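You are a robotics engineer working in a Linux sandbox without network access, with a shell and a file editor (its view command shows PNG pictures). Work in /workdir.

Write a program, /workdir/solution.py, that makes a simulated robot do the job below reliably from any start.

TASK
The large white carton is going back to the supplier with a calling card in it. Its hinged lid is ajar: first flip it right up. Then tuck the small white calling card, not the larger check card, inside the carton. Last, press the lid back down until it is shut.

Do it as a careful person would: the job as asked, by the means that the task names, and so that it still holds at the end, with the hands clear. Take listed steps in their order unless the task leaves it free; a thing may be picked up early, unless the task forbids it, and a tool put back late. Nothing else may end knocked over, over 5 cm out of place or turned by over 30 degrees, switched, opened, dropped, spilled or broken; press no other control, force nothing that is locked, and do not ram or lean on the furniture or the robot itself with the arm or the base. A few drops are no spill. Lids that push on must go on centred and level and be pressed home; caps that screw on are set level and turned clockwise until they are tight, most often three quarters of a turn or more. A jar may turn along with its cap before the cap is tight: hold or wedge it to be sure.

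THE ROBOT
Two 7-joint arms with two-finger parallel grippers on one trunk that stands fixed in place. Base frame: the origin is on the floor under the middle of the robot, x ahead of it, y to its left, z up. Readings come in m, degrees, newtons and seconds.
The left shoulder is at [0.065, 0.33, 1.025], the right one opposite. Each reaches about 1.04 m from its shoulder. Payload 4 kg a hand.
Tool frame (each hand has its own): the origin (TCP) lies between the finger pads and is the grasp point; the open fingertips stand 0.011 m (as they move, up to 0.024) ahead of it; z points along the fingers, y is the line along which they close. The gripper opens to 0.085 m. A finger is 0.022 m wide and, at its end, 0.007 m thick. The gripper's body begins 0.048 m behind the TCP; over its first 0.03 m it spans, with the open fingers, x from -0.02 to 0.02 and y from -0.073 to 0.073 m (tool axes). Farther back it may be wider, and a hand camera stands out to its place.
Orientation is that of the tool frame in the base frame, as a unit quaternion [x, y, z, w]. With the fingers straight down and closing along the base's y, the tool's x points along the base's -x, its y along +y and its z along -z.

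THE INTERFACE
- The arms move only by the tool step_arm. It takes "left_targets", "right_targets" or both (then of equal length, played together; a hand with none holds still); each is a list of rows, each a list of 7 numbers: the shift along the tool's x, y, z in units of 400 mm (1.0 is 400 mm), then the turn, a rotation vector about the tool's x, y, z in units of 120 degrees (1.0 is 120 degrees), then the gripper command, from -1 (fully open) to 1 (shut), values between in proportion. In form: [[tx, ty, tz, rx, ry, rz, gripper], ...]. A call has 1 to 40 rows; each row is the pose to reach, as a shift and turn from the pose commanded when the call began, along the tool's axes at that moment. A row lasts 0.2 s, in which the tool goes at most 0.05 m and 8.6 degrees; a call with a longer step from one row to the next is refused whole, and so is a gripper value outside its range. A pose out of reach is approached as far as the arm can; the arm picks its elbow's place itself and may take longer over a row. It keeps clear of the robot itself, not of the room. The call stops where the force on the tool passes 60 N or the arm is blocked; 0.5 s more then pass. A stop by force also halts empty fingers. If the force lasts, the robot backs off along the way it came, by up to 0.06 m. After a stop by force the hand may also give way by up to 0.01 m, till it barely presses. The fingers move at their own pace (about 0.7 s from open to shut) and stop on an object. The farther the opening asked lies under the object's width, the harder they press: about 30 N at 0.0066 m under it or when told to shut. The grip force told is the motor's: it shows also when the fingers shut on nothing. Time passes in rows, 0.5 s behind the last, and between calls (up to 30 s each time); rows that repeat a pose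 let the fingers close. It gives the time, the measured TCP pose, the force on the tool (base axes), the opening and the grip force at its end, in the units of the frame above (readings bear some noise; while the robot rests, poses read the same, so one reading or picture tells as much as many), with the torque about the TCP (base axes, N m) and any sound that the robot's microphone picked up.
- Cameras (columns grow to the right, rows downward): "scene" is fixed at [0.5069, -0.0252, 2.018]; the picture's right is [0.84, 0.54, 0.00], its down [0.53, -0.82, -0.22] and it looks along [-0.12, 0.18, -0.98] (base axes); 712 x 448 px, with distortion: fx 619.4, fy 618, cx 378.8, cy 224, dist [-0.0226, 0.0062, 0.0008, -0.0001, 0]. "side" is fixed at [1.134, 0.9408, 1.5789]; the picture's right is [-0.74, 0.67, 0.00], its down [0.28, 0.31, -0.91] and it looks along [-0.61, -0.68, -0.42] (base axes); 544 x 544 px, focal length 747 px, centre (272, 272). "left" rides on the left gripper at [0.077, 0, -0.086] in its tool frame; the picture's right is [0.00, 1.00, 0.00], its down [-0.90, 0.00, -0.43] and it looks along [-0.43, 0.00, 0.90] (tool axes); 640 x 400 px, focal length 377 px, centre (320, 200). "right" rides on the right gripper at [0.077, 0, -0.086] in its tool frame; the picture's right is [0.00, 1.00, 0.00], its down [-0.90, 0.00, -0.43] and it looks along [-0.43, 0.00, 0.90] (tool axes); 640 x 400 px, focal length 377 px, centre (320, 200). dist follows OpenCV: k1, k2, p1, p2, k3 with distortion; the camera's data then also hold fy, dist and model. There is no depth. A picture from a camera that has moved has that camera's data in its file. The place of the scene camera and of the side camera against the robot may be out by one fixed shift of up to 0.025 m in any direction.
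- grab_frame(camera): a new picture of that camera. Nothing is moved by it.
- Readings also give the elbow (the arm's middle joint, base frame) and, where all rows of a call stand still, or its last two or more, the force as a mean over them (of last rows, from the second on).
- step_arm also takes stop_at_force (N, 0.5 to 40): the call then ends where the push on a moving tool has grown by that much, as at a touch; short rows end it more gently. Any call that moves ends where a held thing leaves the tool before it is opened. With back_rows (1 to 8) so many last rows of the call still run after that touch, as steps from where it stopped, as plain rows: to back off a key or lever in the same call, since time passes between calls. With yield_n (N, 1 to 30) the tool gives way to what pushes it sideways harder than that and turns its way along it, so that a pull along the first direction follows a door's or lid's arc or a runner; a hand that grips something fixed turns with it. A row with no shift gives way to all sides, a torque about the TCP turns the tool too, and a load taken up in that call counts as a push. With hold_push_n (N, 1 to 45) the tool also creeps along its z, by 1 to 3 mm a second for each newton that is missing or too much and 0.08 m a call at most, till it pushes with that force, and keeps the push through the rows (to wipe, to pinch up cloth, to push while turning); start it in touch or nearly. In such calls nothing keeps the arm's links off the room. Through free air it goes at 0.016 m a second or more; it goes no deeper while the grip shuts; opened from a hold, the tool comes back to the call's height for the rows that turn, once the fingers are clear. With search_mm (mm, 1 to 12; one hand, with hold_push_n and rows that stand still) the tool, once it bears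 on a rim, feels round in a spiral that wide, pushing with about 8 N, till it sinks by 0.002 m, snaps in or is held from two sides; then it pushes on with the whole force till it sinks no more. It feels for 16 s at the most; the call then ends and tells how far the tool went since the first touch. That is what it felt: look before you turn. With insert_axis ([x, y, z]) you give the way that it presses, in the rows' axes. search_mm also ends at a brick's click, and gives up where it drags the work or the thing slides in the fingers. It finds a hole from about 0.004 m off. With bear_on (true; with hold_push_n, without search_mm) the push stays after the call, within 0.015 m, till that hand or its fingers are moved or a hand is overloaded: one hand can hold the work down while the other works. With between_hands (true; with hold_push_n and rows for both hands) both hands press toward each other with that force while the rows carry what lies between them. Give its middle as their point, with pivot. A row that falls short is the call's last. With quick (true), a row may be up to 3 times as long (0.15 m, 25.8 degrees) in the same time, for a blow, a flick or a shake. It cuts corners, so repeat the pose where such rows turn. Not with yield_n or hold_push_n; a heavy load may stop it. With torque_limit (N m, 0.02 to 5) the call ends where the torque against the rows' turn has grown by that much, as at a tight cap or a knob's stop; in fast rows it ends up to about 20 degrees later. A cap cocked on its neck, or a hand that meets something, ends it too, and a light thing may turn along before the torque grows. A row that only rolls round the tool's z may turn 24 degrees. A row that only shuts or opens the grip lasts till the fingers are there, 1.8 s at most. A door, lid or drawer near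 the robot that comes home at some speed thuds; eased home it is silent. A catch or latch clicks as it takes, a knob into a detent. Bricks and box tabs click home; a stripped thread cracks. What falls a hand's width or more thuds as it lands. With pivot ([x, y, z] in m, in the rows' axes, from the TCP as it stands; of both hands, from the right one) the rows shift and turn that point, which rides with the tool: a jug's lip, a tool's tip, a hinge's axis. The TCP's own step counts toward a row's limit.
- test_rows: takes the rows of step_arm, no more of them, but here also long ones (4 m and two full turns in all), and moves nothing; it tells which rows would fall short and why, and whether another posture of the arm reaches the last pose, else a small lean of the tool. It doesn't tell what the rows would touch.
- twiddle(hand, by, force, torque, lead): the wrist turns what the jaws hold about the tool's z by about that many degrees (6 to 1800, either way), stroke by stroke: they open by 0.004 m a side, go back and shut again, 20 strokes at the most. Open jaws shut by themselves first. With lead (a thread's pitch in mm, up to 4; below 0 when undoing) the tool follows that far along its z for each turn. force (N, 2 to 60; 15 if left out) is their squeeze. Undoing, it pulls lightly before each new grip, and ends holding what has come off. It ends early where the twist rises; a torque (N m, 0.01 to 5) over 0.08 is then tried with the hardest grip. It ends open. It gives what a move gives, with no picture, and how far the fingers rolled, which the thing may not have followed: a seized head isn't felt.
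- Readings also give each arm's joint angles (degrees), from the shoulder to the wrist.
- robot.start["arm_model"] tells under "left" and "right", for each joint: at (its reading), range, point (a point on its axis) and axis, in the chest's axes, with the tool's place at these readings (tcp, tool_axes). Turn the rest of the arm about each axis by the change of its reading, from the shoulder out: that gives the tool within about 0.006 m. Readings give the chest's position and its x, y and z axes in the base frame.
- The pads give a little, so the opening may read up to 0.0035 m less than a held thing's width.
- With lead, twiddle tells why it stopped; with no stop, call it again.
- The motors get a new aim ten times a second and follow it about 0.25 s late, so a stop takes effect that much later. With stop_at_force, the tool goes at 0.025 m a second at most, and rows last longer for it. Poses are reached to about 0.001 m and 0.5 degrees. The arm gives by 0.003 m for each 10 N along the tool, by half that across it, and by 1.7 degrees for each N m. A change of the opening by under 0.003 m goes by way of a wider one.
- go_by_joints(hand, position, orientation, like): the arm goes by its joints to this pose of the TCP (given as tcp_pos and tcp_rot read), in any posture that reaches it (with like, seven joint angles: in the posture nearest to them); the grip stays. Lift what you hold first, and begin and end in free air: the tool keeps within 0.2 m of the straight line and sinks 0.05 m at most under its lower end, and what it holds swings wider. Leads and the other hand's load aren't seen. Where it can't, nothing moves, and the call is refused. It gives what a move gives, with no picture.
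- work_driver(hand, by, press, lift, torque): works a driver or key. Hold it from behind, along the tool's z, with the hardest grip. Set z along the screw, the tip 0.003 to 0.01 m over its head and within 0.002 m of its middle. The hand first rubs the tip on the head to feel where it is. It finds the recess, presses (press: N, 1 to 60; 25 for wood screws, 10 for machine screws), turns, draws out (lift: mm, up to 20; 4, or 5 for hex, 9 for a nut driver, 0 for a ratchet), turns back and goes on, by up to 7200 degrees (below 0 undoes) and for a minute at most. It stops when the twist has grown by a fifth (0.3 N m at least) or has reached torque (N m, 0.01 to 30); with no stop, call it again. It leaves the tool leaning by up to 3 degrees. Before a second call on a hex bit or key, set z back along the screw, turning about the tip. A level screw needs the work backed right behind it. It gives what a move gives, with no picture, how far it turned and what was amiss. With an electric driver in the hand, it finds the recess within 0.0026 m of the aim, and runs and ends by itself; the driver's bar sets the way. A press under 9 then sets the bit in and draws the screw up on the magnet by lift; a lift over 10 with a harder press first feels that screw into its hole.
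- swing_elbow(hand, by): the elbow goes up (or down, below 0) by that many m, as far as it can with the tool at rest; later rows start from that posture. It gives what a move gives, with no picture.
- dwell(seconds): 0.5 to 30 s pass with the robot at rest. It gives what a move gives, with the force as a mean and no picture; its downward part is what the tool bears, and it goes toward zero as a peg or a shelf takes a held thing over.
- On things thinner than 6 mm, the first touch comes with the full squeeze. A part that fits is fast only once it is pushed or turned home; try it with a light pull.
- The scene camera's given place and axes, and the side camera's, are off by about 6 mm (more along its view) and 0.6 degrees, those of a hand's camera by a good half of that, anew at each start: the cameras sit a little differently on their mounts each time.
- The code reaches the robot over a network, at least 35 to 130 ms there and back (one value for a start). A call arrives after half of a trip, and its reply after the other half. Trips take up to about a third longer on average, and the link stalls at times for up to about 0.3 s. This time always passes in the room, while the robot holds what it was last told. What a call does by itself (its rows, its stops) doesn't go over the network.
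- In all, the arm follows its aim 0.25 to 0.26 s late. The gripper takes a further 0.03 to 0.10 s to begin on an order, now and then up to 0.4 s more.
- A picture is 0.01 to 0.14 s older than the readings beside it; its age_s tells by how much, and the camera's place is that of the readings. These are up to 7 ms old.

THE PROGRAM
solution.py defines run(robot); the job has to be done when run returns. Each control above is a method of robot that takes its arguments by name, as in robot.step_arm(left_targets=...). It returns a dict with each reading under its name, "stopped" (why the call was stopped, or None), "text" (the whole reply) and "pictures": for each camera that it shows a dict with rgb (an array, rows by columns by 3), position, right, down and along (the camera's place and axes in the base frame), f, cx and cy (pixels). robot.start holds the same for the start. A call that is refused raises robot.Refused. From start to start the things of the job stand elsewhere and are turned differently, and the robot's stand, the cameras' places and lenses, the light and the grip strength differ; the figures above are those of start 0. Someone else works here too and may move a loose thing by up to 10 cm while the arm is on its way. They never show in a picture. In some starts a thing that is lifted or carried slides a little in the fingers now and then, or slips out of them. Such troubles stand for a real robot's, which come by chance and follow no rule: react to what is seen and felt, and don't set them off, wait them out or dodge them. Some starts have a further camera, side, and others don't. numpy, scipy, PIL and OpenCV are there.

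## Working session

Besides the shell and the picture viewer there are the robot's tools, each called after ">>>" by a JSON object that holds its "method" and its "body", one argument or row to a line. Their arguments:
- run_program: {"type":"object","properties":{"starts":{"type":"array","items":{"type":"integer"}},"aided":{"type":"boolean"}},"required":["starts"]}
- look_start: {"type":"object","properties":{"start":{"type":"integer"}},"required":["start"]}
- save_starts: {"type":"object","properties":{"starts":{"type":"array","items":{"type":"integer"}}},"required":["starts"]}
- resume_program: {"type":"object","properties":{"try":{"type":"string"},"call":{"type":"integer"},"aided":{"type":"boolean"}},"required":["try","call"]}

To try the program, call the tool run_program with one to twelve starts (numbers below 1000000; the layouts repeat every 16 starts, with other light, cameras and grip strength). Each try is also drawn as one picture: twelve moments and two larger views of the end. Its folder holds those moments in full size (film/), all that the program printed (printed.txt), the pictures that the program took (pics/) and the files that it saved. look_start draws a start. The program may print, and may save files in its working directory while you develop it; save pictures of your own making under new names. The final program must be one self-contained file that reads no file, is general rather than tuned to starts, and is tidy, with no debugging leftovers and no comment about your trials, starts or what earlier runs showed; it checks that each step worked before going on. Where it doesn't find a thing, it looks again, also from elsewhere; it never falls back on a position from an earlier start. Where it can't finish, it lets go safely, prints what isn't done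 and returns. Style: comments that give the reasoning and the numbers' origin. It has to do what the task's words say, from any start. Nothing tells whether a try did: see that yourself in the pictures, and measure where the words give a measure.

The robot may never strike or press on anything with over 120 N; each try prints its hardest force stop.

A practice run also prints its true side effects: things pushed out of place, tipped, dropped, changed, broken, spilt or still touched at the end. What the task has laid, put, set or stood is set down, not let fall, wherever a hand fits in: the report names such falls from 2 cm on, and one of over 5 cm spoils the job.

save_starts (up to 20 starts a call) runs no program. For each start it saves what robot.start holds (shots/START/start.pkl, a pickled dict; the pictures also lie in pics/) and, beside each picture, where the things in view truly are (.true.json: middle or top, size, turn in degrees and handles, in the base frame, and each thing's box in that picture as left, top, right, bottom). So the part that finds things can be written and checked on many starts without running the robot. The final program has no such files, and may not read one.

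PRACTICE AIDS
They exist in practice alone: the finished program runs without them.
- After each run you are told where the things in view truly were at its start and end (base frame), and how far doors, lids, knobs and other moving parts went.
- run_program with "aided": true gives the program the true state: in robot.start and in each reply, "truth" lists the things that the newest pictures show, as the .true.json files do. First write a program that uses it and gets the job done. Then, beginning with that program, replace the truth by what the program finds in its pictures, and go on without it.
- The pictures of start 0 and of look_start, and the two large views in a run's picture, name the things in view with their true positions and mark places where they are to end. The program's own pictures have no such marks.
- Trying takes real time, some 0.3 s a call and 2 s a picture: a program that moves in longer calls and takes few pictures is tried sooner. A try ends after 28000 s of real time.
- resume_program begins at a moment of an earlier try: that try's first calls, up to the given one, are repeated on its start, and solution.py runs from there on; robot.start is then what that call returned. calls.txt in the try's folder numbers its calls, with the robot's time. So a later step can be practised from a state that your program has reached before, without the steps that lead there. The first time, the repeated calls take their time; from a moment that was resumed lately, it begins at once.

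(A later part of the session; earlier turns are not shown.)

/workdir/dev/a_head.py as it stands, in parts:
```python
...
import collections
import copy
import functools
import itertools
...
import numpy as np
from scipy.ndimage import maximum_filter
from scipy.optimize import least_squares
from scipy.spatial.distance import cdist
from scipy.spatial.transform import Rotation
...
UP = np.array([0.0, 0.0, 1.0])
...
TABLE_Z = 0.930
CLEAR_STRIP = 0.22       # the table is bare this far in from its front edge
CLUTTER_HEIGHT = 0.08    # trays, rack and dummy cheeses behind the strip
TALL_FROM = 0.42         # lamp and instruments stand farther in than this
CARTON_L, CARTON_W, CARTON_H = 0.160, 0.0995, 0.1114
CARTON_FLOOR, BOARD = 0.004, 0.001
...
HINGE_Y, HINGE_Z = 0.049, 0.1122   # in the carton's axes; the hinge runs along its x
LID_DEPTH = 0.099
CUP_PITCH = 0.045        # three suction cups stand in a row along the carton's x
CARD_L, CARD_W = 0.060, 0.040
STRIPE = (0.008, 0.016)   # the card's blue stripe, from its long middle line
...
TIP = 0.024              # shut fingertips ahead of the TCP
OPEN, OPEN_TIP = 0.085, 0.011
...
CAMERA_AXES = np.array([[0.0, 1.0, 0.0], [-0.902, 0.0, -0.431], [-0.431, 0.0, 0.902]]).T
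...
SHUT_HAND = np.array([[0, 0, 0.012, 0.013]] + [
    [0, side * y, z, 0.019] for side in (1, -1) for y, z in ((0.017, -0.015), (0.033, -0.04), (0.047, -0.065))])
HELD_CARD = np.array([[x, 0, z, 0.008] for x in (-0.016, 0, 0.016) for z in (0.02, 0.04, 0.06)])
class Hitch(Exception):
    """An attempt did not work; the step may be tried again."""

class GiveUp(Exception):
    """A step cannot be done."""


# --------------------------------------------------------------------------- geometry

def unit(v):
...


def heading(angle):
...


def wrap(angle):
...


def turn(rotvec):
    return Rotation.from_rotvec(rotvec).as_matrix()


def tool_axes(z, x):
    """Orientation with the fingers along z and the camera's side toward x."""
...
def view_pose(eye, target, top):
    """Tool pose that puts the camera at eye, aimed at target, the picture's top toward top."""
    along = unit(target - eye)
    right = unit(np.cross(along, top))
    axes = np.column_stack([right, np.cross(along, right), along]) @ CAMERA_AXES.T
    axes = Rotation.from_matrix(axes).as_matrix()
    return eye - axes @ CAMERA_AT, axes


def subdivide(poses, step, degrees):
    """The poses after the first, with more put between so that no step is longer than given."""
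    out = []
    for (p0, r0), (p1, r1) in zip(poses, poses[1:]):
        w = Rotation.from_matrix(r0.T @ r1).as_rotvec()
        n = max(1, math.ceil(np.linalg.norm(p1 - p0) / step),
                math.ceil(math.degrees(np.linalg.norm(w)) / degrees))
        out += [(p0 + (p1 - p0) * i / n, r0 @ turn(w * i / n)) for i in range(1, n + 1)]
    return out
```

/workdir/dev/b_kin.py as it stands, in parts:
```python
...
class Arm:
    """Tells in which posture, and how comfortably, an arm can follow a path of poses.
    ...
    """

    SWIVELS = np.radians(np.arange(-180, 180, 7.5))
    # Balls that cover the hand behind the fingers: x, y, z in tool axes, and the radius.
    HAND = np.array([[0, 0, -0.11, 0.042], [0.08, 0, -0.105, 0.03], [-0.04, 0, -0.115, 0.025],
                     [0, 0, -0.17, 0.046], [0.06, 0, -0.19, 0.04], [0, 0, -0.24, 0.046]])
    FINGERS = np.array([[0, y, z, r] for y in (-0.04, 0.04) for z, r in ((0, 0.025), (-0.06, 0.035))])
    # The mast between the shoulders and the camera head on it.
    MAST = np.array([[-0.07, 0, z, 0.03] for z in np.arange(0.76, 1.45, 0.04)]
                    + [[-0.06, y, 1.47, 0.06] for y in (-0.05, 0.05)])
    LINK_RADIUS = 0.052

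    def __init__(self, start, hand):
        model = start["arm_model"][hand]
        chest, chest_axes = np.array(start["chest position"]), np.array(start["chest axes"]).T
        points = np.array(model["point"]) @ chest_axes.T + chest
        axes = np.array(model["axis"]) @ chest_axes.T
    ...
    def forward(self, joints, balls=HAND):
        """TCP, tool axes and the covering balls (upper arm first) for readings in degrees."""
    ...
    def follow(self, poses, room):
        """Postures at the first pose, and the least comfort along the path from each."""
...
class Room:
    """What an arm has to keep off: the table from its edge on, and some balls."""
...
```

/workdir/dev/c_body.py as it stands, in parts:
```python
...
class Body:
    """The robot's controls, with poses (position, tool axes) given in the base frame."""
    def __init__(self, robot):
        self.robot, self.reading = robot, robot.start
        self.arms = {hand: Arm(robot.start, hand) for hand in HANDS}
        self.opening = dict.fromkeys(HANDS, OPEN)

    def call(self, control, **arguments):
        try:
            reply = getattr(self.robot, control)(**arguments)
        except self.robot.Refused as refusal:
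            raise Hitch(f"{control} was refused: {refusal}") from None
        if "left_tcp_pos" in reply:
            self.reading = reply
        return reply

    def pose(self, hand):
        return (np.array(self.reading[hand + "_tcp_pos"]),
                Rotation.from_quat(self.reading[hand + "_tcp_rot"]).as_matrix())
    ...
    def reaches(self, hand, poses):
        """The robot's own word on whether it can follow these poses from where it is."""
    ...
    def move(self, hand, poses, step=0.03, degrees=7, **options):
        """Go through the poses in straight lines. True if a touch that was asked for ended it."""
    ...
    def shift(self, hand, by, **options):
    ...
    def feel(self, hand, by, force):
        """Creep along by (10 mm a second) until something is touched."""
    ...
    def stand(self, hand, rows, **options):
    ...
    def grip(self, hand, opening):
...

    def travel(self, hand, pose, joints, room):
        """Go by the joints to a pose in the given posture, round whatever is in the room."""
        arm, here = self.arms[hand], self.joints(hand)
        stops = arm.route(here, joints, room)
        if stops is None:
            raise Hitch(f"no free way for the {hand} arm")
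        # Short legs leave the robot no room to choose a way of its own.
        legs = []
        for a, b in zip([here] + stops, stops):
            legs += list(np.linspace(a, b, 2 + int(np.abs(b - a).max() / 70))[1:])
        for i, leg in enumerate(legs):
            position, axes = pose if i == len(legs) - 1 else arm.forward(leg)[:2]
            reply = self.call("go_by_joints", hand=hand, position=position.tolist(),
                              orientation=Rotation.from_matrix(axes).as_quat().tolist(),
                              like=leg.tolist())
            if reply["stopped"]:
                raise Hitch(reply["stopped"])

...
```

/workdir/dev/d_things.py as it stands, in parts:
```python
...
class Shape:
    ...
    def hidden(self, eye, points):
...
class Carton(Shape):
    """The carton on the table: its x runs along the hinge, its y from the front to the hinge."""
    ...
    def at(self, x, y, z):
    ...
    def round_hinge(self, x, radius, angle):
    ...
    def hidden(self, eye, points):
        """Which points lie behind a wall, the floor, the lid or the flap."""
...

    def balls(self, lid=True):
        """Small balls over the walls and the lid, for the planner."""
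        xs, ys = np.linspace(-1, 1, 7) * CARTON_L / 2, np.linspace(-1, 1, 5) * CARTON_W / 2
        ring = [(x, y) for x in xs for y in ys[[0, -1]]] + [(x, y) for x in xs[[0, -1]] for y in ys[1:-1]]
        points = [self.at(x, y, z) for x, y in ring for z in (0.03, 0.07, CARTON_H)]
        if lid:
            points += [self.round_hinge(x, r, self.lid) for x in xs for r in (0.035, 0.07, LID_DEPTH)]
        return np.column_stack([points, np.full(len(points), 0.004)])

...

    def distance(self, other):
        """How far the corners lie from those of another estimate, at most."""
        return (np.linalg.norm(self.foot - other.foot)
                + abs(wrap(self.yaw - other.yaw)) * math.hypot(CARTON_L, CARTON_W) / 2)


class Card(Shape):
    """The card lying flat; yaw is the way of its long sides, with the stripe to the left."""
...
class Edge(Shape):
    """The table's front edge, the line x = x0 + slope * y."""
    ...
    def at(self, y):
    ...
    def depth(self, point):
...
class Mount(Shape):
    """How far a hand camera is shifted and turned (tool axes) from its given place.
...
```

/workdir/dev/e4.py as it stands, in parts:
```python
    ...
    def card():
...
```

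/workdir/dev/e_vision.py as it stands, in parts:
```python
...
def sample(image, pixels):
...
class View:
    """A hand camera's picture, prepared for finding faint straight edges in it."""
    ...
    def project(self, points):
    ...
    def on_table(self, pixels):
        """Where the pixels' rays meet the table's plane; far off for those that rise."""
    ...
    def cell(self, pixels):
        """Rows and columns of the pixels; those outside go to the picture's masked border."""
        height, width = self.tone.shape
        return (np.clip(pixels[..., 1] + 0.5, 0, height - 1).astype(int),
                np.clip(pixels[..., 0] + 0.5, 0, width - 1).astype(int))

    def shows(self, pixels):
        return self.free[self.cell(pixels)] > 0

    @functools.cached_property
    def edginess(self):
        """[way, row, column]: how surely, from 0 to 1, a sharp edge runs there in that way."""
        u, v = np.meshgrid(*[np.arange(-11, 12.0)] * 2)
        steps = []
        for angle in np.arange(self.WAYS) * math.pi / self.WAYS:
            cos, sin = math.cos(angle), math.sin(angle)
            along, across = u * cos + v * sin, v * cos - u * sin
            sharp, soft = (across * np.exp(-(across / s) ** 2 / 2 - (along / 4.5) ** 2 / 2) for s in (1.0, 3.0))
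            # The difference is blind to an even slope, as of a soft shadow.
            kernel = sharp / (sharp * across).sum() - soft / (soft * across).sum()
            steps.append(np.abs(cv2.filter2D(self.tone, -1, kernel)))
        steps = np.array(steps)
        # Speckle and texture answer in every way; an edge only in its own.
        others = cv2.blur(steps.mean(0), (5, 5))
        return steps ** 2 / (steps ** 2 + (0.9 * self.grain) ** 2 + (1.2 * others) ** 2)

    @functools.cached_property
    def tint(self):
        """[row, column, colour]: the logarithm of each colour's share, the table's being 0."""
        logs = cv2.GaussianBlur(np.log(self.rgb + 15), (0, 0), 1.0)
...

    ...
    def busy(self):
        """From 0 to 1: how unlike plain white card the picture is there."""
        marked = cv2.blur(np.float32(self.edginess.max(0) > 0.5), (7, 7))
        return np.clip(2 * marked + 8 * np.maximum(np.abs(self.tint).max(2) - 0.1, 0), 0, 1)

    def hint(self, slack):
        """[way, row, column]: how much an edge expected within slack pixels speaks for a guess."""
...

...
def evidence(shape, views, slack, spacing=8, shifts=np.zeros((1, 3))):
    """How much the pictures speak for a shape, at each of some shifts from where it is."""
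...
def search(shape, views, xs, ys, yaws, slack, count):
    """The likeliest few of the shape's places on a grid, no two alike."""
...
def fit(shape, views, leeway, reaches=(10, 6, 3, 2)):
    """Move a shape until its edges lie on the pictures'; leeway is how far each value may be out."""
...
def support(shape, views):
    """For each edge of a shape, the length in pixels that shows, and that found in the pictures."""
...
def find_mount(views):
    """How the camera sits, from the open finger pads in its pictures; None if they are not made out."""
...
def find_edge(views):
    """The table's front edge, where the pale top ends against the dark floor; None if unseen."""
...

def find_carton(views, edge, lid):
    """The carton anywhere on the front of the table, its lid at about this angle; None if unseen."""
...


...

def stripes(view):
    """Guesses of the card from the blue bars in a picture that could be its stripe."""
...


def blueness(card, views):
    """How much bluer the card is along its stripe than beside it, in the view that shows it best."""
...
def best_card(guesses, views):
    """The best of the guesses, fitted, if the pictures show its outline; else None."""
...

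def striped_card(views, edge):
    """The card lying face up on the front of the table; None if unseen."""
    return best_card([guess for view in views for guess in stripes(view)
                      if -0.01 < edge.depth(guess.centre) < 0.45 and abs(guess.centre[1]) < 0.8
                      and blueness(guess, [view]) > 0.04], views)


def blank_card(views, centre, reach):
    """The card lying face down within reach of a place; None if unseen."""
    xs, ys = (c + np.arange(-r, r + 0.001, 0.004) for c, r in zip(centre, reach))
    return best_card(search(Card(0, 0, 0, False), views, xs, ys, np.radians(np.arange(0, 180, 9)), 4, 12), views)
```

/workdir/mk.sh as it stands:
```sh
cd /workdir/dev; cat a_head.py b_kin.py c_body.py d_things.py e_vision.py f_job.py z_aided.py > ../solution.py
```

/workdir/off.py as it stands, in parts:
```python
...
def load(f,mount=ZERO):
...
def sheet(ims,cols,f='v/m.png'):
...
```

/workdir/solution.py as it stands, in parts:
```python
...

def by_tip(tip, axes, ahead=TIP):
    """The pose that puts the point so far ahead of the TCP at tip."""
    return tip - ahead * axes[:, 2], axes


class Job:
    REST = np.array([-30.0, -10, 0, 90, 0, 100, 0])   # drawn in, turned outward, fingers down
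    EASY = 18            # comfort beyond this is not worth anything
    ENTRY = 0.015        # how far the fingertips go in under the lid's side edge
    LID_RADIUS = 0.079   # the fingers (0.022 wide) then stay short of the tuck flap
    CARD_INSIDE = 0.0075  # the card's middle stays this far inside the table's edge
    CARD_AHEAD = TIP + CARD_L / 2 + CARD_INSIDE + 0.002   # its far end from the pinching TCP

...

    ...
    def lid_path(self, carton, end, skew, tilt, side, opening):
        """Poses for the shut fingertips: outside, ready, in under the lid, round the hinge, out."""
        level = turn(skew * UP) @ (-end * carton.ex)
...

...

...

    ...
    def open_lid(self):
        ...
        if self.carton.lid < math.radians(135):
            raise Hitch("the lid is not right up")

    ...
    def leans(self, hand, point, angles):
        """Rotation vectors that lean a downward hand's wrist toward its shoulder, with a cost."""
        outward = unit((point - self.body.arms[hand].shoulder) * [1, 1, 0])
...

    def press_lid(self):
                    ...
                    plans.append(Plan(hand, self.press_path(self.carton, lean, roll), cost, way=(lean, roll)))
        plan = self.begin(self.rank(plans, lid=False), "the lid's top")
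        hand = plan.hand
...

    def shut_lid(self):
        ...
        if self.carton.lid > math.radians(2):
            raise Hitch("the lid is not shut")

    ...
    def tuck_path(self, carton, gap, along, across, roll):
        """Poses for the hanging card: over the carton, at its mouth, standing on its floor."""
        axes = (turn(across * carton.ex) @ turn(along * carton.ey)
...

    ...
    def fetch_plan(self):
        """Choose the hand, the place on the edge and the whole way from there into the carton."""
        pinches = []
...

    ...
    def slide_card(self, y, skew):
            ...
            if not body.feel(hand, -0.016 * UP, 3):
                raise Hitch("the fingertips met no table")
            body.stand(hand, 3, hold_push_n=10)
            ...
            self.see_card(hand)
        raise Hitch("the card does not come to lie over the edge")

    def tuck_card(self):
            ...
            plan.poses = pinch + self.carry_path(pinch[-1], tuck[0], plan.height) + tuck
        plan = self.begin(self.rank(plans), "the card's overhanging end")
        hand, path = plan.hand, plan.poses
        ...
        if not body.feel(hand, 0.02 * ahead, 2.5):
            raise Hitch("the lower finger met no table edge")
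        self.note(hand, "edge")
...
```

View /workdir/v/m.png

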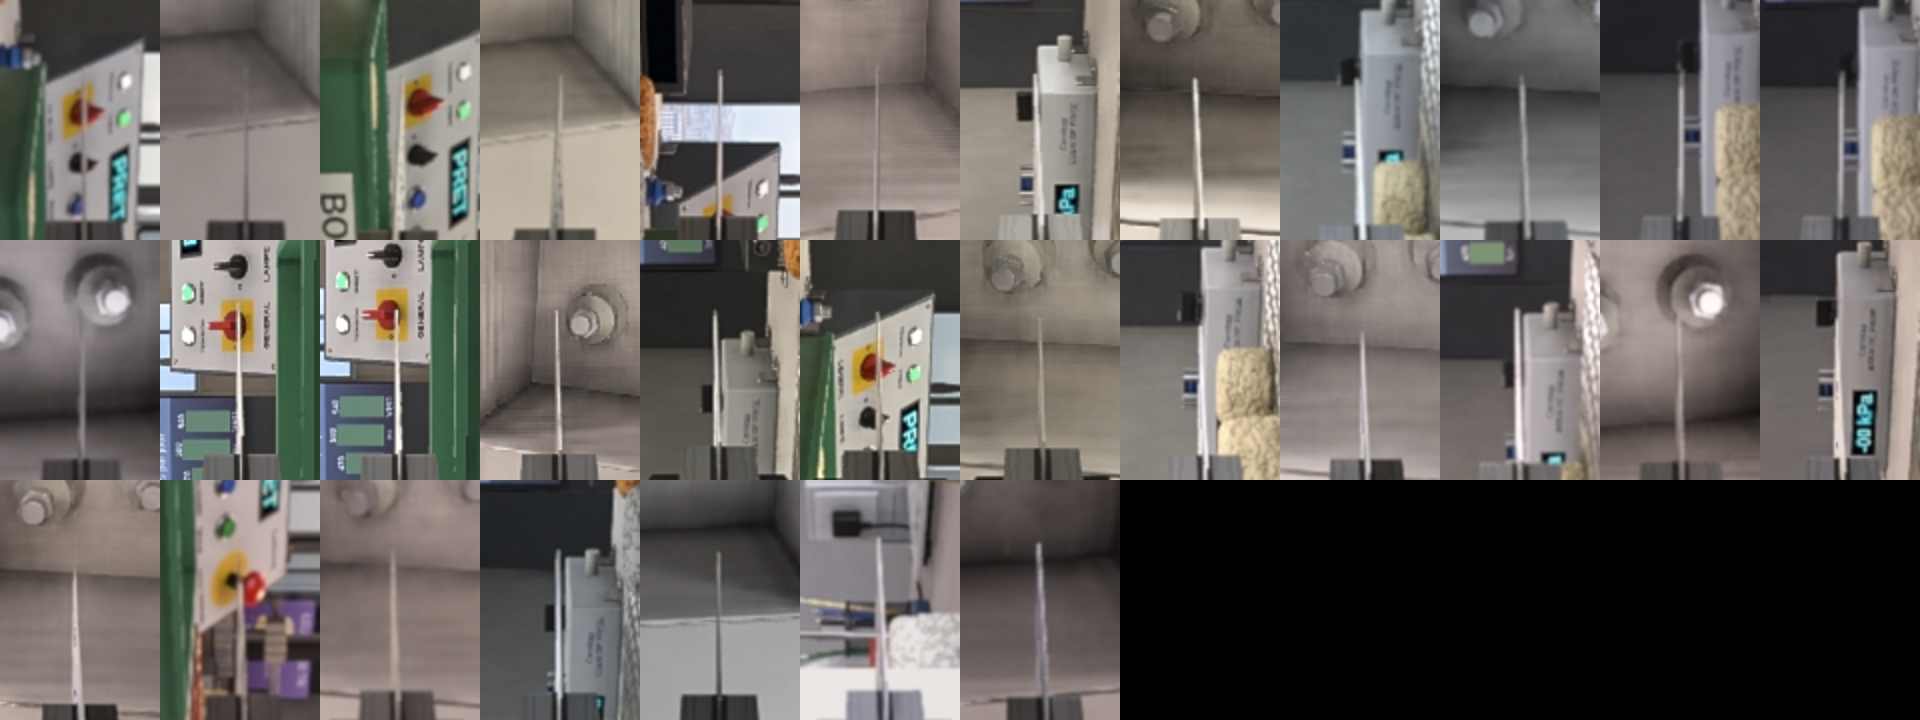

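```bash
cd /workdir; grep -h -i "left the tool" runs/014_start1*/printed.txt | head -3; python - <<'E'
p='dev/e_vision.py'; s=open(p).read()
i=s.index('        marked = cv2.blur(np.float32(self.edginess'); j=s.index('    def hint(self')
s=s[:i]+'''        rough = cv2.blur(np.abs(self.tone - cv2.GaussianBlur(self.tone, (0, 0), 2)), (5, 5))
        return np.clip(np.maximum((rough - 2 * self.grain) / 0.012, 8 * (np.abs(self.tint).max(2) - 0.1)), 0, 1)

'''+s[j:]
s+='''

class Ground:
    """A plan of the table's front, for leading the card round whatever stands on it."""

    CELL = 0.01

    def __init__(self, views, edge, carton, card):
        self.edge, self.corner = edge, np.array([edge.x0 - 0.02, -0.8, TABLE_Z])
        self.shape = (48, 161)
        self.points = self.corner + self.CELL * np.array(list(np.ndindex(*self.shape, 1)))
        votes, seen = np.zeros((2, len(self.points)))
        for view in views:
            pixels = view.project(self.points + 0.01 * UP)
            shown = view.shows(pixels) & ~carton.hidden(view.eye, self.points + 0.01 * UP)
            votes += shown * cv2.dilate(view.busy, np.ones((7, 7)))[view.cell(pixels)]
            seen += shown
        # A thing covers other cells from every side, but its own from all sides.
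        taken = (votes > 0.75 * seen) & (edge.depth(self.points) > 0.04) & (carton.beside(self.points) > 0.02)
        if card:
            taken &= np.linalg.norm(self.points - card.centre, axis=1) > 0.048
        self.taken = self.points[taken]

    def beside(self, points):
        """How far points are from the nearest clutter, seen from above."""
        return cdist(points[:, :2], self.taken[:, :2]).min(1, initial=1.0)
'''
open(p,'w').write(s)
p='dev/d_things.py'; s=open(p).read()
s=s.replace('''    def distance(self, other):''','''    def beside(self, points):
        """How far points are from the walls, seen from above."""
        local = np.abs((points - self.foot) @ self.axes[:2].T)
        return np.linalg.norm(np.maximum(local - [CARTON_L / 2, CARTON_W / 2], 0), axis=1)

    def distance(self, other):''')
open(p,'w').write(s)
E
sh mk.sh; cat > t.py <<'E'
from off import *
M=pickle.load(open('padmounts2.pkl','rb')); ims=[]
for r in ['016_start14']+[f'017_start{s}' for s in (1,3,6,15,16,18,20,21)]:
    st=int(r[9:]); vs=[]
    for hand,n in(('left',4),('right',8)):
        vs+=[load(f'runs/{r}/v00{k}_survey.pkl',Mount(*M[st,hand])) for k in (n-3,n-2)]
    g=Ground(vs,find_edge(vs),vs[0].carton,vs[0].card)
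    X,Y=np.meshgrid(g.corner[0]+np.arange(0.48,0,-0.002),np.arange(0.64,-0.64,-0.002),indexing='ij'); P=np.stack([X,Y,0*X+TABLE_Z],-1)
    acc=0;w=1e-6
    for v in vs:
        px=v.project(P); s=v.shows(px)[...,None]; acc=acc+s*sample(v.rgb,px); w=w+s
    im=np.uint8(acc/w)[...,::-1].copy()
    for p in g.taken: cv2.circle(im,(int((0.64-p[1])/0.002),int((g.corner[0]+0.48-p[0])/0.002)),1,(255,0,255),-1)
    ims.append(im)
sheet(ims,3)
E
python t.py
```

```text
While trying to tuck the card in: stopped in row 10 (left hand): the held thing left the tool; the commanded pose is now the measured one
While trying to tuck the card in: stopped in row 9 (left hand): the held thing left the tool; the commanded pose is now the measured one
While trying to tuck the card in: stopped in row 12 (left hand): the held thing left the tool; the commanded pose is now the measured one
```

View /workdir/v/m.png

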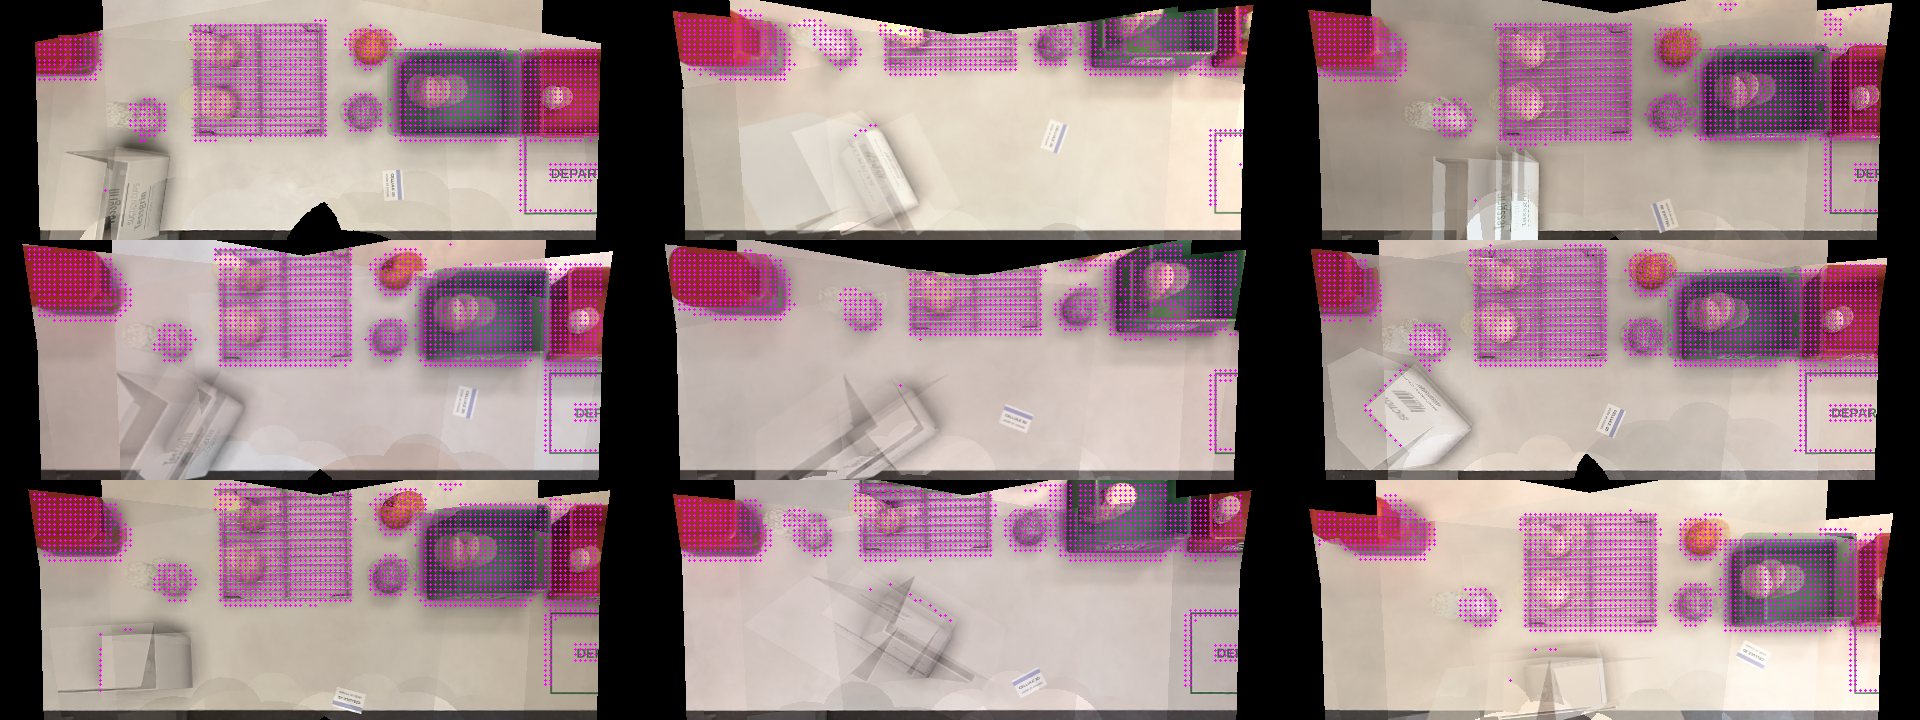

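```bash
cd /workdir; cp dev/f_job.py dev/old_f_job.py; python - <<'E'
p='dev/e_vision.py'; s=open(p).read()
i=s.index("def find_carton(")
j=s.index("def stripes(")
k=s.index("def striped_card(")
mid=s[j:k]
s=s[:i]+'''def borne_out(shape, views):
    """The share of a shape's edges in view that the pictures have, and their length in pixels."""
    shown, found = support(shape, views)
    return (found.sum() + 30) / (shown.sum() + 30), shown.sum()


def find_carton(views, edge, lid):
    """The carton anywhere on the front of the table, or None; and whether it is beyond doubt."""
    guesses = search(Carton(0, 0, 0, lid), views, edge.x0 + np.arange(0.02, 0.4, 0.01),
                     np.arange(-0.55, 0.6, 0.01), np.radians(np.arange(0, 360, 10)), 6, 8)
    guesses = [fit(guess, views, [0.02, 0.02, 0.2, 0.1]) for guess in guesses]
    scores = [evidence(guess, views, 1)[0] for guess in guesses]
    best = guesses[np.argmax(scores)]
    share, length = borne_out(best, views)
    if share < 0.8 or length < 500:
        return None, False
    # From above, the carton looks much the same when turned end for end.
    rival = fit(Carton(*best.values + [0, 0, math.pi, 0]), views, [0.02, 0.02, 0.2, 0.1])
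    rivals = [evidence(guess, views, 1)[0] for guess in guesses + [rival] if guess.distance(best) > 0.03]
    return best, max(scores) - max(rivals) > 250


def nearby(shape, views, reach, turns):
    """The best guess within reach of where a shape was, and turned by one of these degrees."""
    steps = np.linspace(-reach, reach, 13)
    shifts = np.array(list(itertools.product(steps, steps, [0])))
    guesses = [shape.moved([*shape.values[:2], shape.yaw + math.radians(t), *shape.values[3:]]) for t in turns]
    scores = np.array([evidence(guess, views, 4, 8, shifts) for guess in guesses])
    k, i = np.unravel_index(scores.argmax(), scores.shape)
    return shape.moved([*guesses[k].values[:2] + shifts[i, :2], *guesses[k].values[2:]])


def track_carton(carton, views, lids=None):
    """The carton near where it was; with lids, its lid may now be near any of these angles."""
    def settle(guess):
        if lids is not None:
            guess = max((Carton(*guess.values[:3], lid) for lid in lids), key=lambda c: evidence(c, views, 4)[0])
        return fit(guess, views, [0.002, 0.002, 0.02, 0.015 if lids is None else 0.1])

    still = settle(carton)
    shifted = settle(nearby(still, views, 0.02, range(-12, 13, 3)))
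    # A picture of one corner fits many places, so a shift has to be clearly the better.
    return shifted if evidence(shifted, views, 1)[0] > evidence(still, views, 1)[0] + 40 else still


'''+mid+'''def striped_card(views, edge):
    """The card lying face up on the front of the table; None if unseen."""
    return best_card([guess for view in views for guess in stripes(view)
                      if -0.01 < edge.depth(guess.centre) < 0.45 and abs(guess.centre[1]) < 0.8
                      and blueness(guess, [view]) > 0.04], views)


def blank_card(view, edge, wanted):
    """The card lying face down in a picture, at a place that is wanted; None if unseen."""
    middle = view.on_table(view.centre[None] - [0, 50])[0]
    reach = 0.9 * np.linalg.norm(middle - view.eye)
    guesses = search(Card(0, 0, 0, False), [view], edge.x0 + np.arange(0, 0.4, 0.004),
                     middle[1] + np.arange(-reach, reach, 0.004), np.radians(np.arange(0, 180, 9)), 4, 40)
    return best_card([guess for guess in guesses if wanted(guess.centre)], [view])


def holds_card(view):
    """Whether a card juts from the shut fingers: the camera sees it edge on, as a thin line."""
    position, axes = view.pose
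    zs = np.linspace(TIP + 0.007, TIP + 0.03, 24)
    for y, slant in itertools.product(np.arange(-0.0016, 0.0017, 0.0002), np.arange(-0.06, 0.061, 0.01)):
        line = np.column_stack([np.full(len(zs), CARD_W / 2), y + slant * (zs - TIP), zs])
        pixels = view.project(position + line @ axes.T)
        left, middle, right = sample(view.tone, pixels + np.array([[[-3, 0]], [[0, 0]], [[3, 0]]]))
        ridge = np.maximum(middle - np.maximum(left, right), np.minimum(left, right) - middle)
        if np.percentile(ridge, 40) > 0.025:
            return True
    return False


def floor_marks(view, carton):
    """How sharply the picture changes over the carton's floor, in cells of 1 mm in its own axes."""
    xs, ys = np.meshgrid(np.arange(-0.065, 0.065, 0.001), np.arange(-0.036, 0.036, 0.001))
    points = carton.at(xs[..., None], ys[..., None], 0.025)
    tone = sample(view.tone, view.project(points))
    return np.abs(cv2.GaussianBlur(tone, (0, 0), 0.7) - cv2.GaussianBlur(tone, (0, 0), 2))


class Ground:
    """A plan of the table's front, for leading the card round whatever stands on it."""

    CELL, SHAPE = 0.01, (48, 161)

    def __init__(self, views, edge, carton):
        self.edge = edge
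        cells = np.array(list(np.ndindex(*self.SHAPE, 1)))
        self.points = [edge.x0 - 0.02, -0.8, TABLE_Z] + self.CELL * cells
        votes, seen = np.zeros((2, len(self.points)))
        for view in views:
            pixels = view.project(self.points + 0.01 * UP)
            shown = view.shows(pixels) & ~carton.hidden(view.eye, self.points + 0.01 * UP)
            votes += shown * cv2.dilate(view.busy, np.ones((7, 7)))[view.cell(pixels)]
            seen += shown
        # A thing hides different cells from each side, but its own from all sides.
        taken = (votes > 0.75 * seen) & (edge.depth(self.points) > 0.04) & (carton.beside(self.points) > 0.02)
        # Thin lines are markings on the table, or the outline of the carton's lid.
        self.taken = self.points[binary_opening(taken.reshape(self.SHAPE), np.ones((3, 3))).ravel()]

    def clear(self, card):
        """The card's own print is no clutter."""
        self.taken = self.taken[np.linalg.norm(self.taken - card.centre, axis=1) > 0.045]

    def beside(self, points):
        """How far points are from the nearest clutter, seen from above."""
        return cdist(points[:, :2], self.taken[:, :2]).min(1, initial=1.0)

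    def toll(self, points, carton):
        """By how much a metre of sliding counts more at these points than on the open table."""
        # The card's corners are 0.036 from its middle; the upright hand needs twice that room.
        tight = np.minimum(self.beside(points) + 0.008, carton.beside(points))
        overhead = cdist(points[:, :2], carton.balls[:, :2]).min(1)
        return (400 * np.maximum(0.042 - tight, 0) + 60 * np.maximum(0.07 - overhead, 0)
                + 400 * np.maximum(0.03 - self.edge.depth(points), 0))

    def routes(self, start, carton):
        """A function that gives for any goal the cost and the corners of the best way from start."""
        number = np.arange(len(self.points)).reshape(self.SHAPE)
        inner, toll = number[2:-2, 2:-2].ravel(), self.toll(self.points, carton)
        moves = [i * self.SHAPE[1] + j for i, j in itertools.product(range(-2, 3), repeat=2) if math.gcd(i, j) == 1]
        a, b = np.repeat(inner, len(moves)), (inner[:, None] + moves).ravel()
        lengths = np.linalg.norm(self.points[a] - self.points[b], axis=1) * (1 + (toll[a] + toll[b]) / 2)

        def cell(point):
            return inner[cdist([point], self.points[inner]).argmin()]

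        costs, before = dijkstra(csr_array((lengths, (a, b)), shape=(number.size,) * 2),
                                 indices=cell(start), return_predecessors=True)

        def route(goal):
            chain = [cell(goal)]
            while before[chain[-1]] >= 0:
                chain.append(before[chain[-1]])
            line = np.float32(self.points[chain[::-1], :2])
            corners = cv2.approxPolyDP(line, 0.012, False)[1:-1, 0]
            return costs[chain[0]], [start, *(np.r_[corner, TABLE_Z] for corner in corners), goal]

        return route
'''
open(p,'w').write(s)

p='dev/a_head.py'; s=open(p).read()
s=s.replace('import copy\n','import contextlib\nimport copy\n').replace('import maximum_filter','import binary_opening, maximum_filter')
s=s.replace('from scipy.spatial.distance','from scipy.sparse import csr_array\nfrom scipy.sparse.csgraph import dijkstra\nfrom scipy.spatial.distance')
s=s.replace('''class GiveUp(Exception):
    """A step cannot be done."""


''','')
s=s.replace("CLEAR_STRIP = 0.22 ","CLEAR_STRIP = 0.18 ").replace("CLUTTER_HEIGHT = 0.08 ","CLUTTER_HEIGHT = 0.07 ")
s=s.replace('''    """Tool pose that puts the camera at eye, aimed at target, the picture's top toward top."""
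    along = unit(target - eye)
    right = unit(np.cross(along, top))
''','''    """Tool pose that puts the camera at eye, aimed at target, the picture's top toward top."""
    right = unit(np.cross(target - eye, top))
    # The fingers fill the picture's lower third, so the target is put 7 degrees above its middle.
    along = turn(-math.radians(7) * right) @ unit(target - eye)
''')
s=s.replace('''def subdivide(''','''def by_tip(tip, axes, ahead=TIP):
    """The pose that puts the point so far ahead of the TCP at tip."""
    return tip - ahead * axes[:, 2], axes


def riding(poses, balls):
    """Where balls that ride with the tool come to be along a path."""
    poses = poses[:1] + subdivide(poses, 0.015, 10)
    return np.vstack([np.column_stack([p + balls[:, :3] @ r.T, balls[:, 3]]) for p, r in poses])


def subdivide(''')
s=s.replace('''def turn(rotvec):''','''def half_wrap(angle):
    """The least turn that has the same effect on a thing that is alike at both ends."""
    return wrap(2 * angle) / 2


def turn(rotvec):''')
open(p,'w').write(s)

p='dev/d_things.py'; s=open(p).read()
i=s.index("    def balls(self, lid=True):"); j=s.index("    def beside(self")
s=s[:i]+'''    @functools.cached_property
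    def walls(self):
        """Small balls over the walls, for the planner."""
        xs, ys = np.linspace(-1, 1, 7) * CARTON_L / 2, np.linspace(-1, 1, 5) * CARTON_W / 2
        ring = [(x, y) for x in xs for y in ys[[0, -1]]] + [(x, y) for x in xs[[0, -1]] for y in ys[1:-1]]
        return np.array([[*self.at(x, y, z), 0.004] for x, y in ring for z in (0.015, 0.045, 0.08, CARTON_H)])

    @functools.cached_property
    def balls(self):
        """The same over the walls and the lid."""
        lid = itertools.product(np.linspace(-1, 1, 7) * CARTON_L / 2, (0.035, 0.07, LID_DEPTH))
        return np.vstack([self.walls, [[*self.round_hinge(x, r, self.lid), 0.004] for x, r in lid]])

    def gap(self, balls):
        """The least room between the carton and some balls."""
        return (cdist(balls[:, :3], self.balls[:, :3]) - self.balls[:, 3] - balls[:, 3:]).min()

'''+s[j:]
open(p,'w').write(s)

p='dev/b_kin.py'; s=open(p).read()
s=s.replace("[[-0.07, 0, z, 0.03] for","[[-0.07, 0, z, 0.04] for")
open(p,'w').write(s)

p='dev/c_body.py'; s=open(p).read()
s=s.replace('''        self.opening = dict.fromkeys(HANDS, OPEN)
''','''        self.opening = dict.fromkeys(HANDS, OPEN)
        self.holding = None   # the hand that has the card
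''')
s=s.replace('''            self.reading = reply
''','''            self.reading = reply
        if "left the tool" in (reply.get("stopped") or ""):
            self.holding = None
            raise Hitch("the card has slipped from the fingers")
''')
s=s.replace('''    def travel(self, hand, pose, joints, room):''','''    @contextlib.contextmanager
    def way_out(self, hand, *shifts):
        """Should the work inside meet a hitch, the hand first draws out by these shifts."""
        try:
            yield
        except Hitch:
            with contextlib.suppress(Hitch):
                for by in shifts:
                    self.shift(hand, by, step=0.012)
            raise

    def travel(self, hand, pose, joints, room):''')
open(p,'w').write(s)
E
cat > dev/f_job.py <<'E'


# --------------------------------------------------------------------------- getting about

class Plan:
    """One way of doing a move: the hand, its poses, what speaks against it, and how it was made."""

    def __init__(self, hand, poses, cost, way=None):
        self.hand, self.poses, self.cost, self.way = hand, poses, cost, way
        self.joints = self.merit = None


def other(hand):
    return HANDS[1 - HANDS.index(hand)]


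class Mover:
    """Chooses among plans by what the arms can reach, and brings an arm to a plan's first pose."""

    REST = np.array([-30.0, -10, 0, 90, 0, 100, 0])   # drawn in, turned outward, fingers down
    EASY = 18   # comfort beyond this is worth little

    def __init__(self, robot):
        self.body = Body(robot)
        self.edge = Edge(0.35, 0.0)   # until it is seen, the table is taken to begin at the trunk
        self.carton = None
        self.barred = {hand: np.zeros((0, 7)) for hand in HANDS}   # postures that have failed

    def room(self, hand, idle_joints, lid=True):
        """The room for one arm, with the other in the given posture."""
        idle = self.body.arms[other(hand)]
        balls = [idle.column, idle.forward(idle_joints, np.vstack([idle.HAND, idle.FINGERS]))[2]]
        if self.carton:
            balls.append(self.carton.balls if lid else self.carton.walls)
        else:
            # A carton that has not been found may stand anywhere along the table's front.
            balls.append([[self.edge.x0 + x, y, TABLE_Z + 0.08, 0.09]
                          for x in (0.09, 0.2) for y in np.arange(-0.5, 0.55, 0.07)])
        return Room(self.edge.x0, balls)

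    def rank(self, plans, keep, lid=True):
        """The best few plans that can be followed, each with the posture to begin in."""
        rooms, good = {hand: self.room(hand, self.REST, lid) for hand in HANDS}, []
        for plan in sorted(plans, key=lambda plan: plan.cost):
            if len(good) == keep and good[-1].merit > self.EASY + 3 - plan.cost:
                break
            joints, comfort = self.body.arms[plan.hand].follow(plan.poses, rooms[plan.hand])
            fresh = cdist(joints, self.barred[plan.hand], "chebyshev").min(1, initial=99) > 8
            far = np.abs(joints - self.body.joints(plan.hand)).sum(1)
            merit = np.minimum(comfort, self.EASY) + 0.1 * np.minimum(comfort, 40) - far / 150
            merit = np.where((comfort > 2) & fresh, merit - plan.cost, -np.inf)
            if np.isfinite(merit.max()):
                plan.joints, plan.merit = joints[merit.argmax()], merit.max()
                good = sorted(good + [plan], key=lambda plan: -plan.merit)[:keep]
        return good

    def travel(self, hand, pose, joints):
        self.body.travel(hand, pose, joints, self.room(hand, self.body.joints(other(hand))))

    def rest(self, hand):
        if np.abs(self.body.joints(hand) - self.REST)[:6].max() > 20:
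            joints = np.r_[self.REST[:6], np.clip(self.body.joints(hand)[6], -90, 90)]
            self.travel(hand, self.body.arms[hand].forward(joints)[:2], joints)

    def bar(self, plan):
        self.barred[plan.hand] = np.vstack([self.barred[plan.hand], plan.joints])

    def begin(self, plans, what, lid=True):
        """Go to the first pose of the best plan that the robot, too, says it can follow."""
        plans = [plan for plan in plans if self.body.holding in (None, plan.hand)]
        for _ in range(8):
            best = self.rank(plans, 1, lid)
            if not best:
                break
            plan, holding = best[0], self.body.holding
            self.rest(other(plan.hand))
            try:
                self.travel(plan.hand, plan.poses[0], plan.joints)
                if len(plan.poses) == 1 or self.body.reaches(plan.hand, plan.poses[1:]):
                    return plan
            except Hitch:
                if holding != self.body.holding:
                    raise
            self.bar(plan)
        raise Hitch(f"no arm can reach {what}")


# --------------------------------------------------------------------------- looking

class Looker(Mover):
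    """Keeps track of where the table's edge, the carton and the card are."""

    def __init__(self, robot):
        super().__init__(robot)
        self.mounts = dict.fromkeys(HANDS, Mount())
        self.ground = self.card = None
        self.lid = AJAR             # the lid's angle when it was last seen
        self.card_place = None      # where the card was last seen or held
        self.mirages = []           # places that looked like the card only from afar
        self.doubt = 0.85           # a carton borne out less than this has been moved

    def view(self, hand):
        picture = self.body.picture(hand)
        return View(picture, self.body.pose(hand), self.body.opening[hand], self.mounts[hand])

    def look(self, target, eyes, tops=range(0, 360, 45), hands=HANDS):
        """A picture of target from one of some (eye, cost), its top toward one of these degrees."""
        plans = [Plan(hand, [view_pose(eye, target, heading(math.radians(top)))], cost)
                 for (eye, cost), top, hand in itertools.product(eyes, tops, hands)]
        front = np.vstack([Arm.FINGERS, HELD_CARD] if self.body.holding else [Arm.FINGERS])
        plans = [plan for plan in plans if not self.carton or self.carton.gap(riding(plan.poses, front)) > 0.01]
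        hand = self.begin(plans, "a place to look from").hand
        return hand, self.view(hand)

    def look_over(self, hand, inner):
        """One of each hand's two pictures of the table's front: from its outer side, or the middle."""
        side = 1 if hand == "left" else -1
        if inner:
            eye, target = [self.edge.x0 + 0.06, 0.04 * side, 1.38], [self.edge.x0 + 0.16, 0.1 * side]
        else:
            eye, target = [0.55, 0.36 * side, 1.42], [0.63, 0.2 * side]
        eyes = [(np.add(eye, [dx, 0, -dz]), 80 * (dx + dz)) for dx in (0, 0.05) for dz in (0, 0.05)]
        return self.look(np.r_[target, TABLE_Z], eyes, tops=[0], hands=[hand])[1]

    def sweep(self):
        """Pictures of the table's front from every side that can be had, one by one."""
        for hand, inner in itertools.product(HANDS, (False, True)):
            with contextlib.suppress(Hitch):
                yield self.look_over(hand, inner)

    def survey(self):
        """Find how the cameras sit, the table's edge, the clutter, the carton and the card."""
        views = []
        for hand in HANDS:
            self.body.grip(hand, OPEN)
            own = []
            for inner in (False, True):
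                own.append(self.look_over(hand, inner))
                self.edge = find_edge(views + own) or self.edge
            # The mounts are out by up to 0.01 m, more than the touches can bear.
            mount = find_mount(own) or find_mount(own[:1]) or find_mount(own[1:])
            if mount is None:
                raise Hitch(f"the {hand} camera does not make out its own fingers")
            self.mounts[hand] = mount
            for view in own:
                view.place(mount)
            views += own
        edge = find_edge(views)
        if edge is None:
            raise Hitch("the table's edge is not to be seen")
        self.edge = edge
        self.locate_carton(views)
        self.ground = Ground(views, self.edge, self.carton)
        self.note_card(striped_card(views, self.edge))

    # ---- the carton

    def look_at_carton(self, carton, bearing):
        """A slanting picture of the carton, if it can be had from so many degrees off its front."""
        target = carton.at(0, 0.02 * (carton.lid > math.pi / 2), 0.09)
        eyes = [(target + 0.33 * (math.cos(rise) * heading(carton.yaw + math.radians(way - 90)) + math.sin(rise) * UP),
                 abs(math.degrees(wrap(math.radians(abs(way) - bearing)))) / 10 + 10 * rise)
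                for way in range(-165, 180, 30) for rise in np.radians([35, 55])]
        return self.look(target, eyes)

    def locate_carton(self, views=()):
        """Search the table for the carton, with more pictures until there is no doubt."""
        self.carton, views, sweep = None, list(views), self.sweep()
        lids = [self.lid] + [lid for lid in (AJAR, RIGHT_UP, math.pi / 2, 0) if abs(lid - self.lid) > 0.25]
        for i in range(9):
            carton = None
            for lid in lids[:len(views) and i // 2 + 1]:
                # Older pictures may be from before somebody moved it.
                carton, sure = find_carton(views[-4 - (i == 1):], self.edge, lid)
                if sure:
                    self.carton, self.lid = carton, carton.lid
                    return
                if carton:
                    break
            views.append(self.look_at_carton(carton, (60, 120)[i % 2])[1] if carton else next(sweep, None))
            if views[-1] is None:
                break
        raise Hitch("the carton is not to be seen")

    def need_carton(self):
        if self.carton is None:
            self.locate_carton()

    def see_carton(self, view, lids=None):
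        """Follow the carton in a close picture; with lids, its lid may have turned to any of these."""
        carton = track_carton(self.carton, [view], lids)
        share, length = borne_out(carton, [view])
        if share < self.doubt:
            # Should it turn out not to have moved, a poor picture must not stop the work for ever.
            self.carton, self.doubt = None, self.doubt - 0.07
            raise Hitch("the carton is not where it was")
        if length > 400:
            moved = carton.distance(self.carton)
            self.carton, self.lid = carton, carton.lid
            if moved > 0.025:
                raise Hitch("the carton has moved")

    def inspect_lid(self):
        """Measure the lid's angle from the side, where it shows best."""
        view = self.look_at_carton(self.carton, 105 if self.lid > math.pi / 2 else 45)[1]
        self.see_carton(view, np.radians(np.arange(0, 155, 2.5)))

    def look_inside(self):
        eyes = [(self.carton.at(0, -0.01, height), 100 * abs(height - 0.33)) for height in (0.31, 0.33, 0.35)]
        view = self.look(self.carton.foot, eyes)[1]
        self.see_carton(view)
        return floor_marks(view, self.carton)

    # ---- the card

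    def note_card(self, card):
        self.card = card
        if card:
            self.card_place = card.centre
            self.ground.clear(card)
        return card

    def card_in(self, view, reach=np.inf):
        """The card, either face up, in one picture and within reach of its last place; or None."""
        def wanted(point):
            return (self.carton.beside(point[None])[0] > 0.015
                    and (self.card_place is None or np.linalg.norm(point - self.card_place) < reach)
                    and all(np.linalg.norm(point - mirage) > 0.02 for mirage in self.mirages))

        return striped_card([view], self.edge) or blank_card(view, self.edge, wanted)

    def look_for_card(self, place, bearings):
        """Pictures of a place on the table from above and from each of these sides, one by one."""
        for bearing in (None, *bearings):
            aside = 0 * UP if bearing is None else 0.2 * heading(math.radians(bearing))
            eyes = [(place + aside + [x, 0, z], 60 * abs(x) + 60 * (z - 0.3))
                    for x in (0, -0.05, 0.05) for z in (0.3, 0.36)]
            with contextlib.suppress(Hitch):
                yield self.look(place, eyes)[1]

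    def locate_card(self, far):
        """Search for the card round its last place or, if far, all along the table."""
        if far:
            places = [self.edge.at(y) + 0.12 * self.edge.inward for y in np.arange(-0.45, 0.5, 0.18)]
            views = itertools.chain(self.sweep(), *(self.look_for_card(place, (90, -90)) for place in places))
        else:
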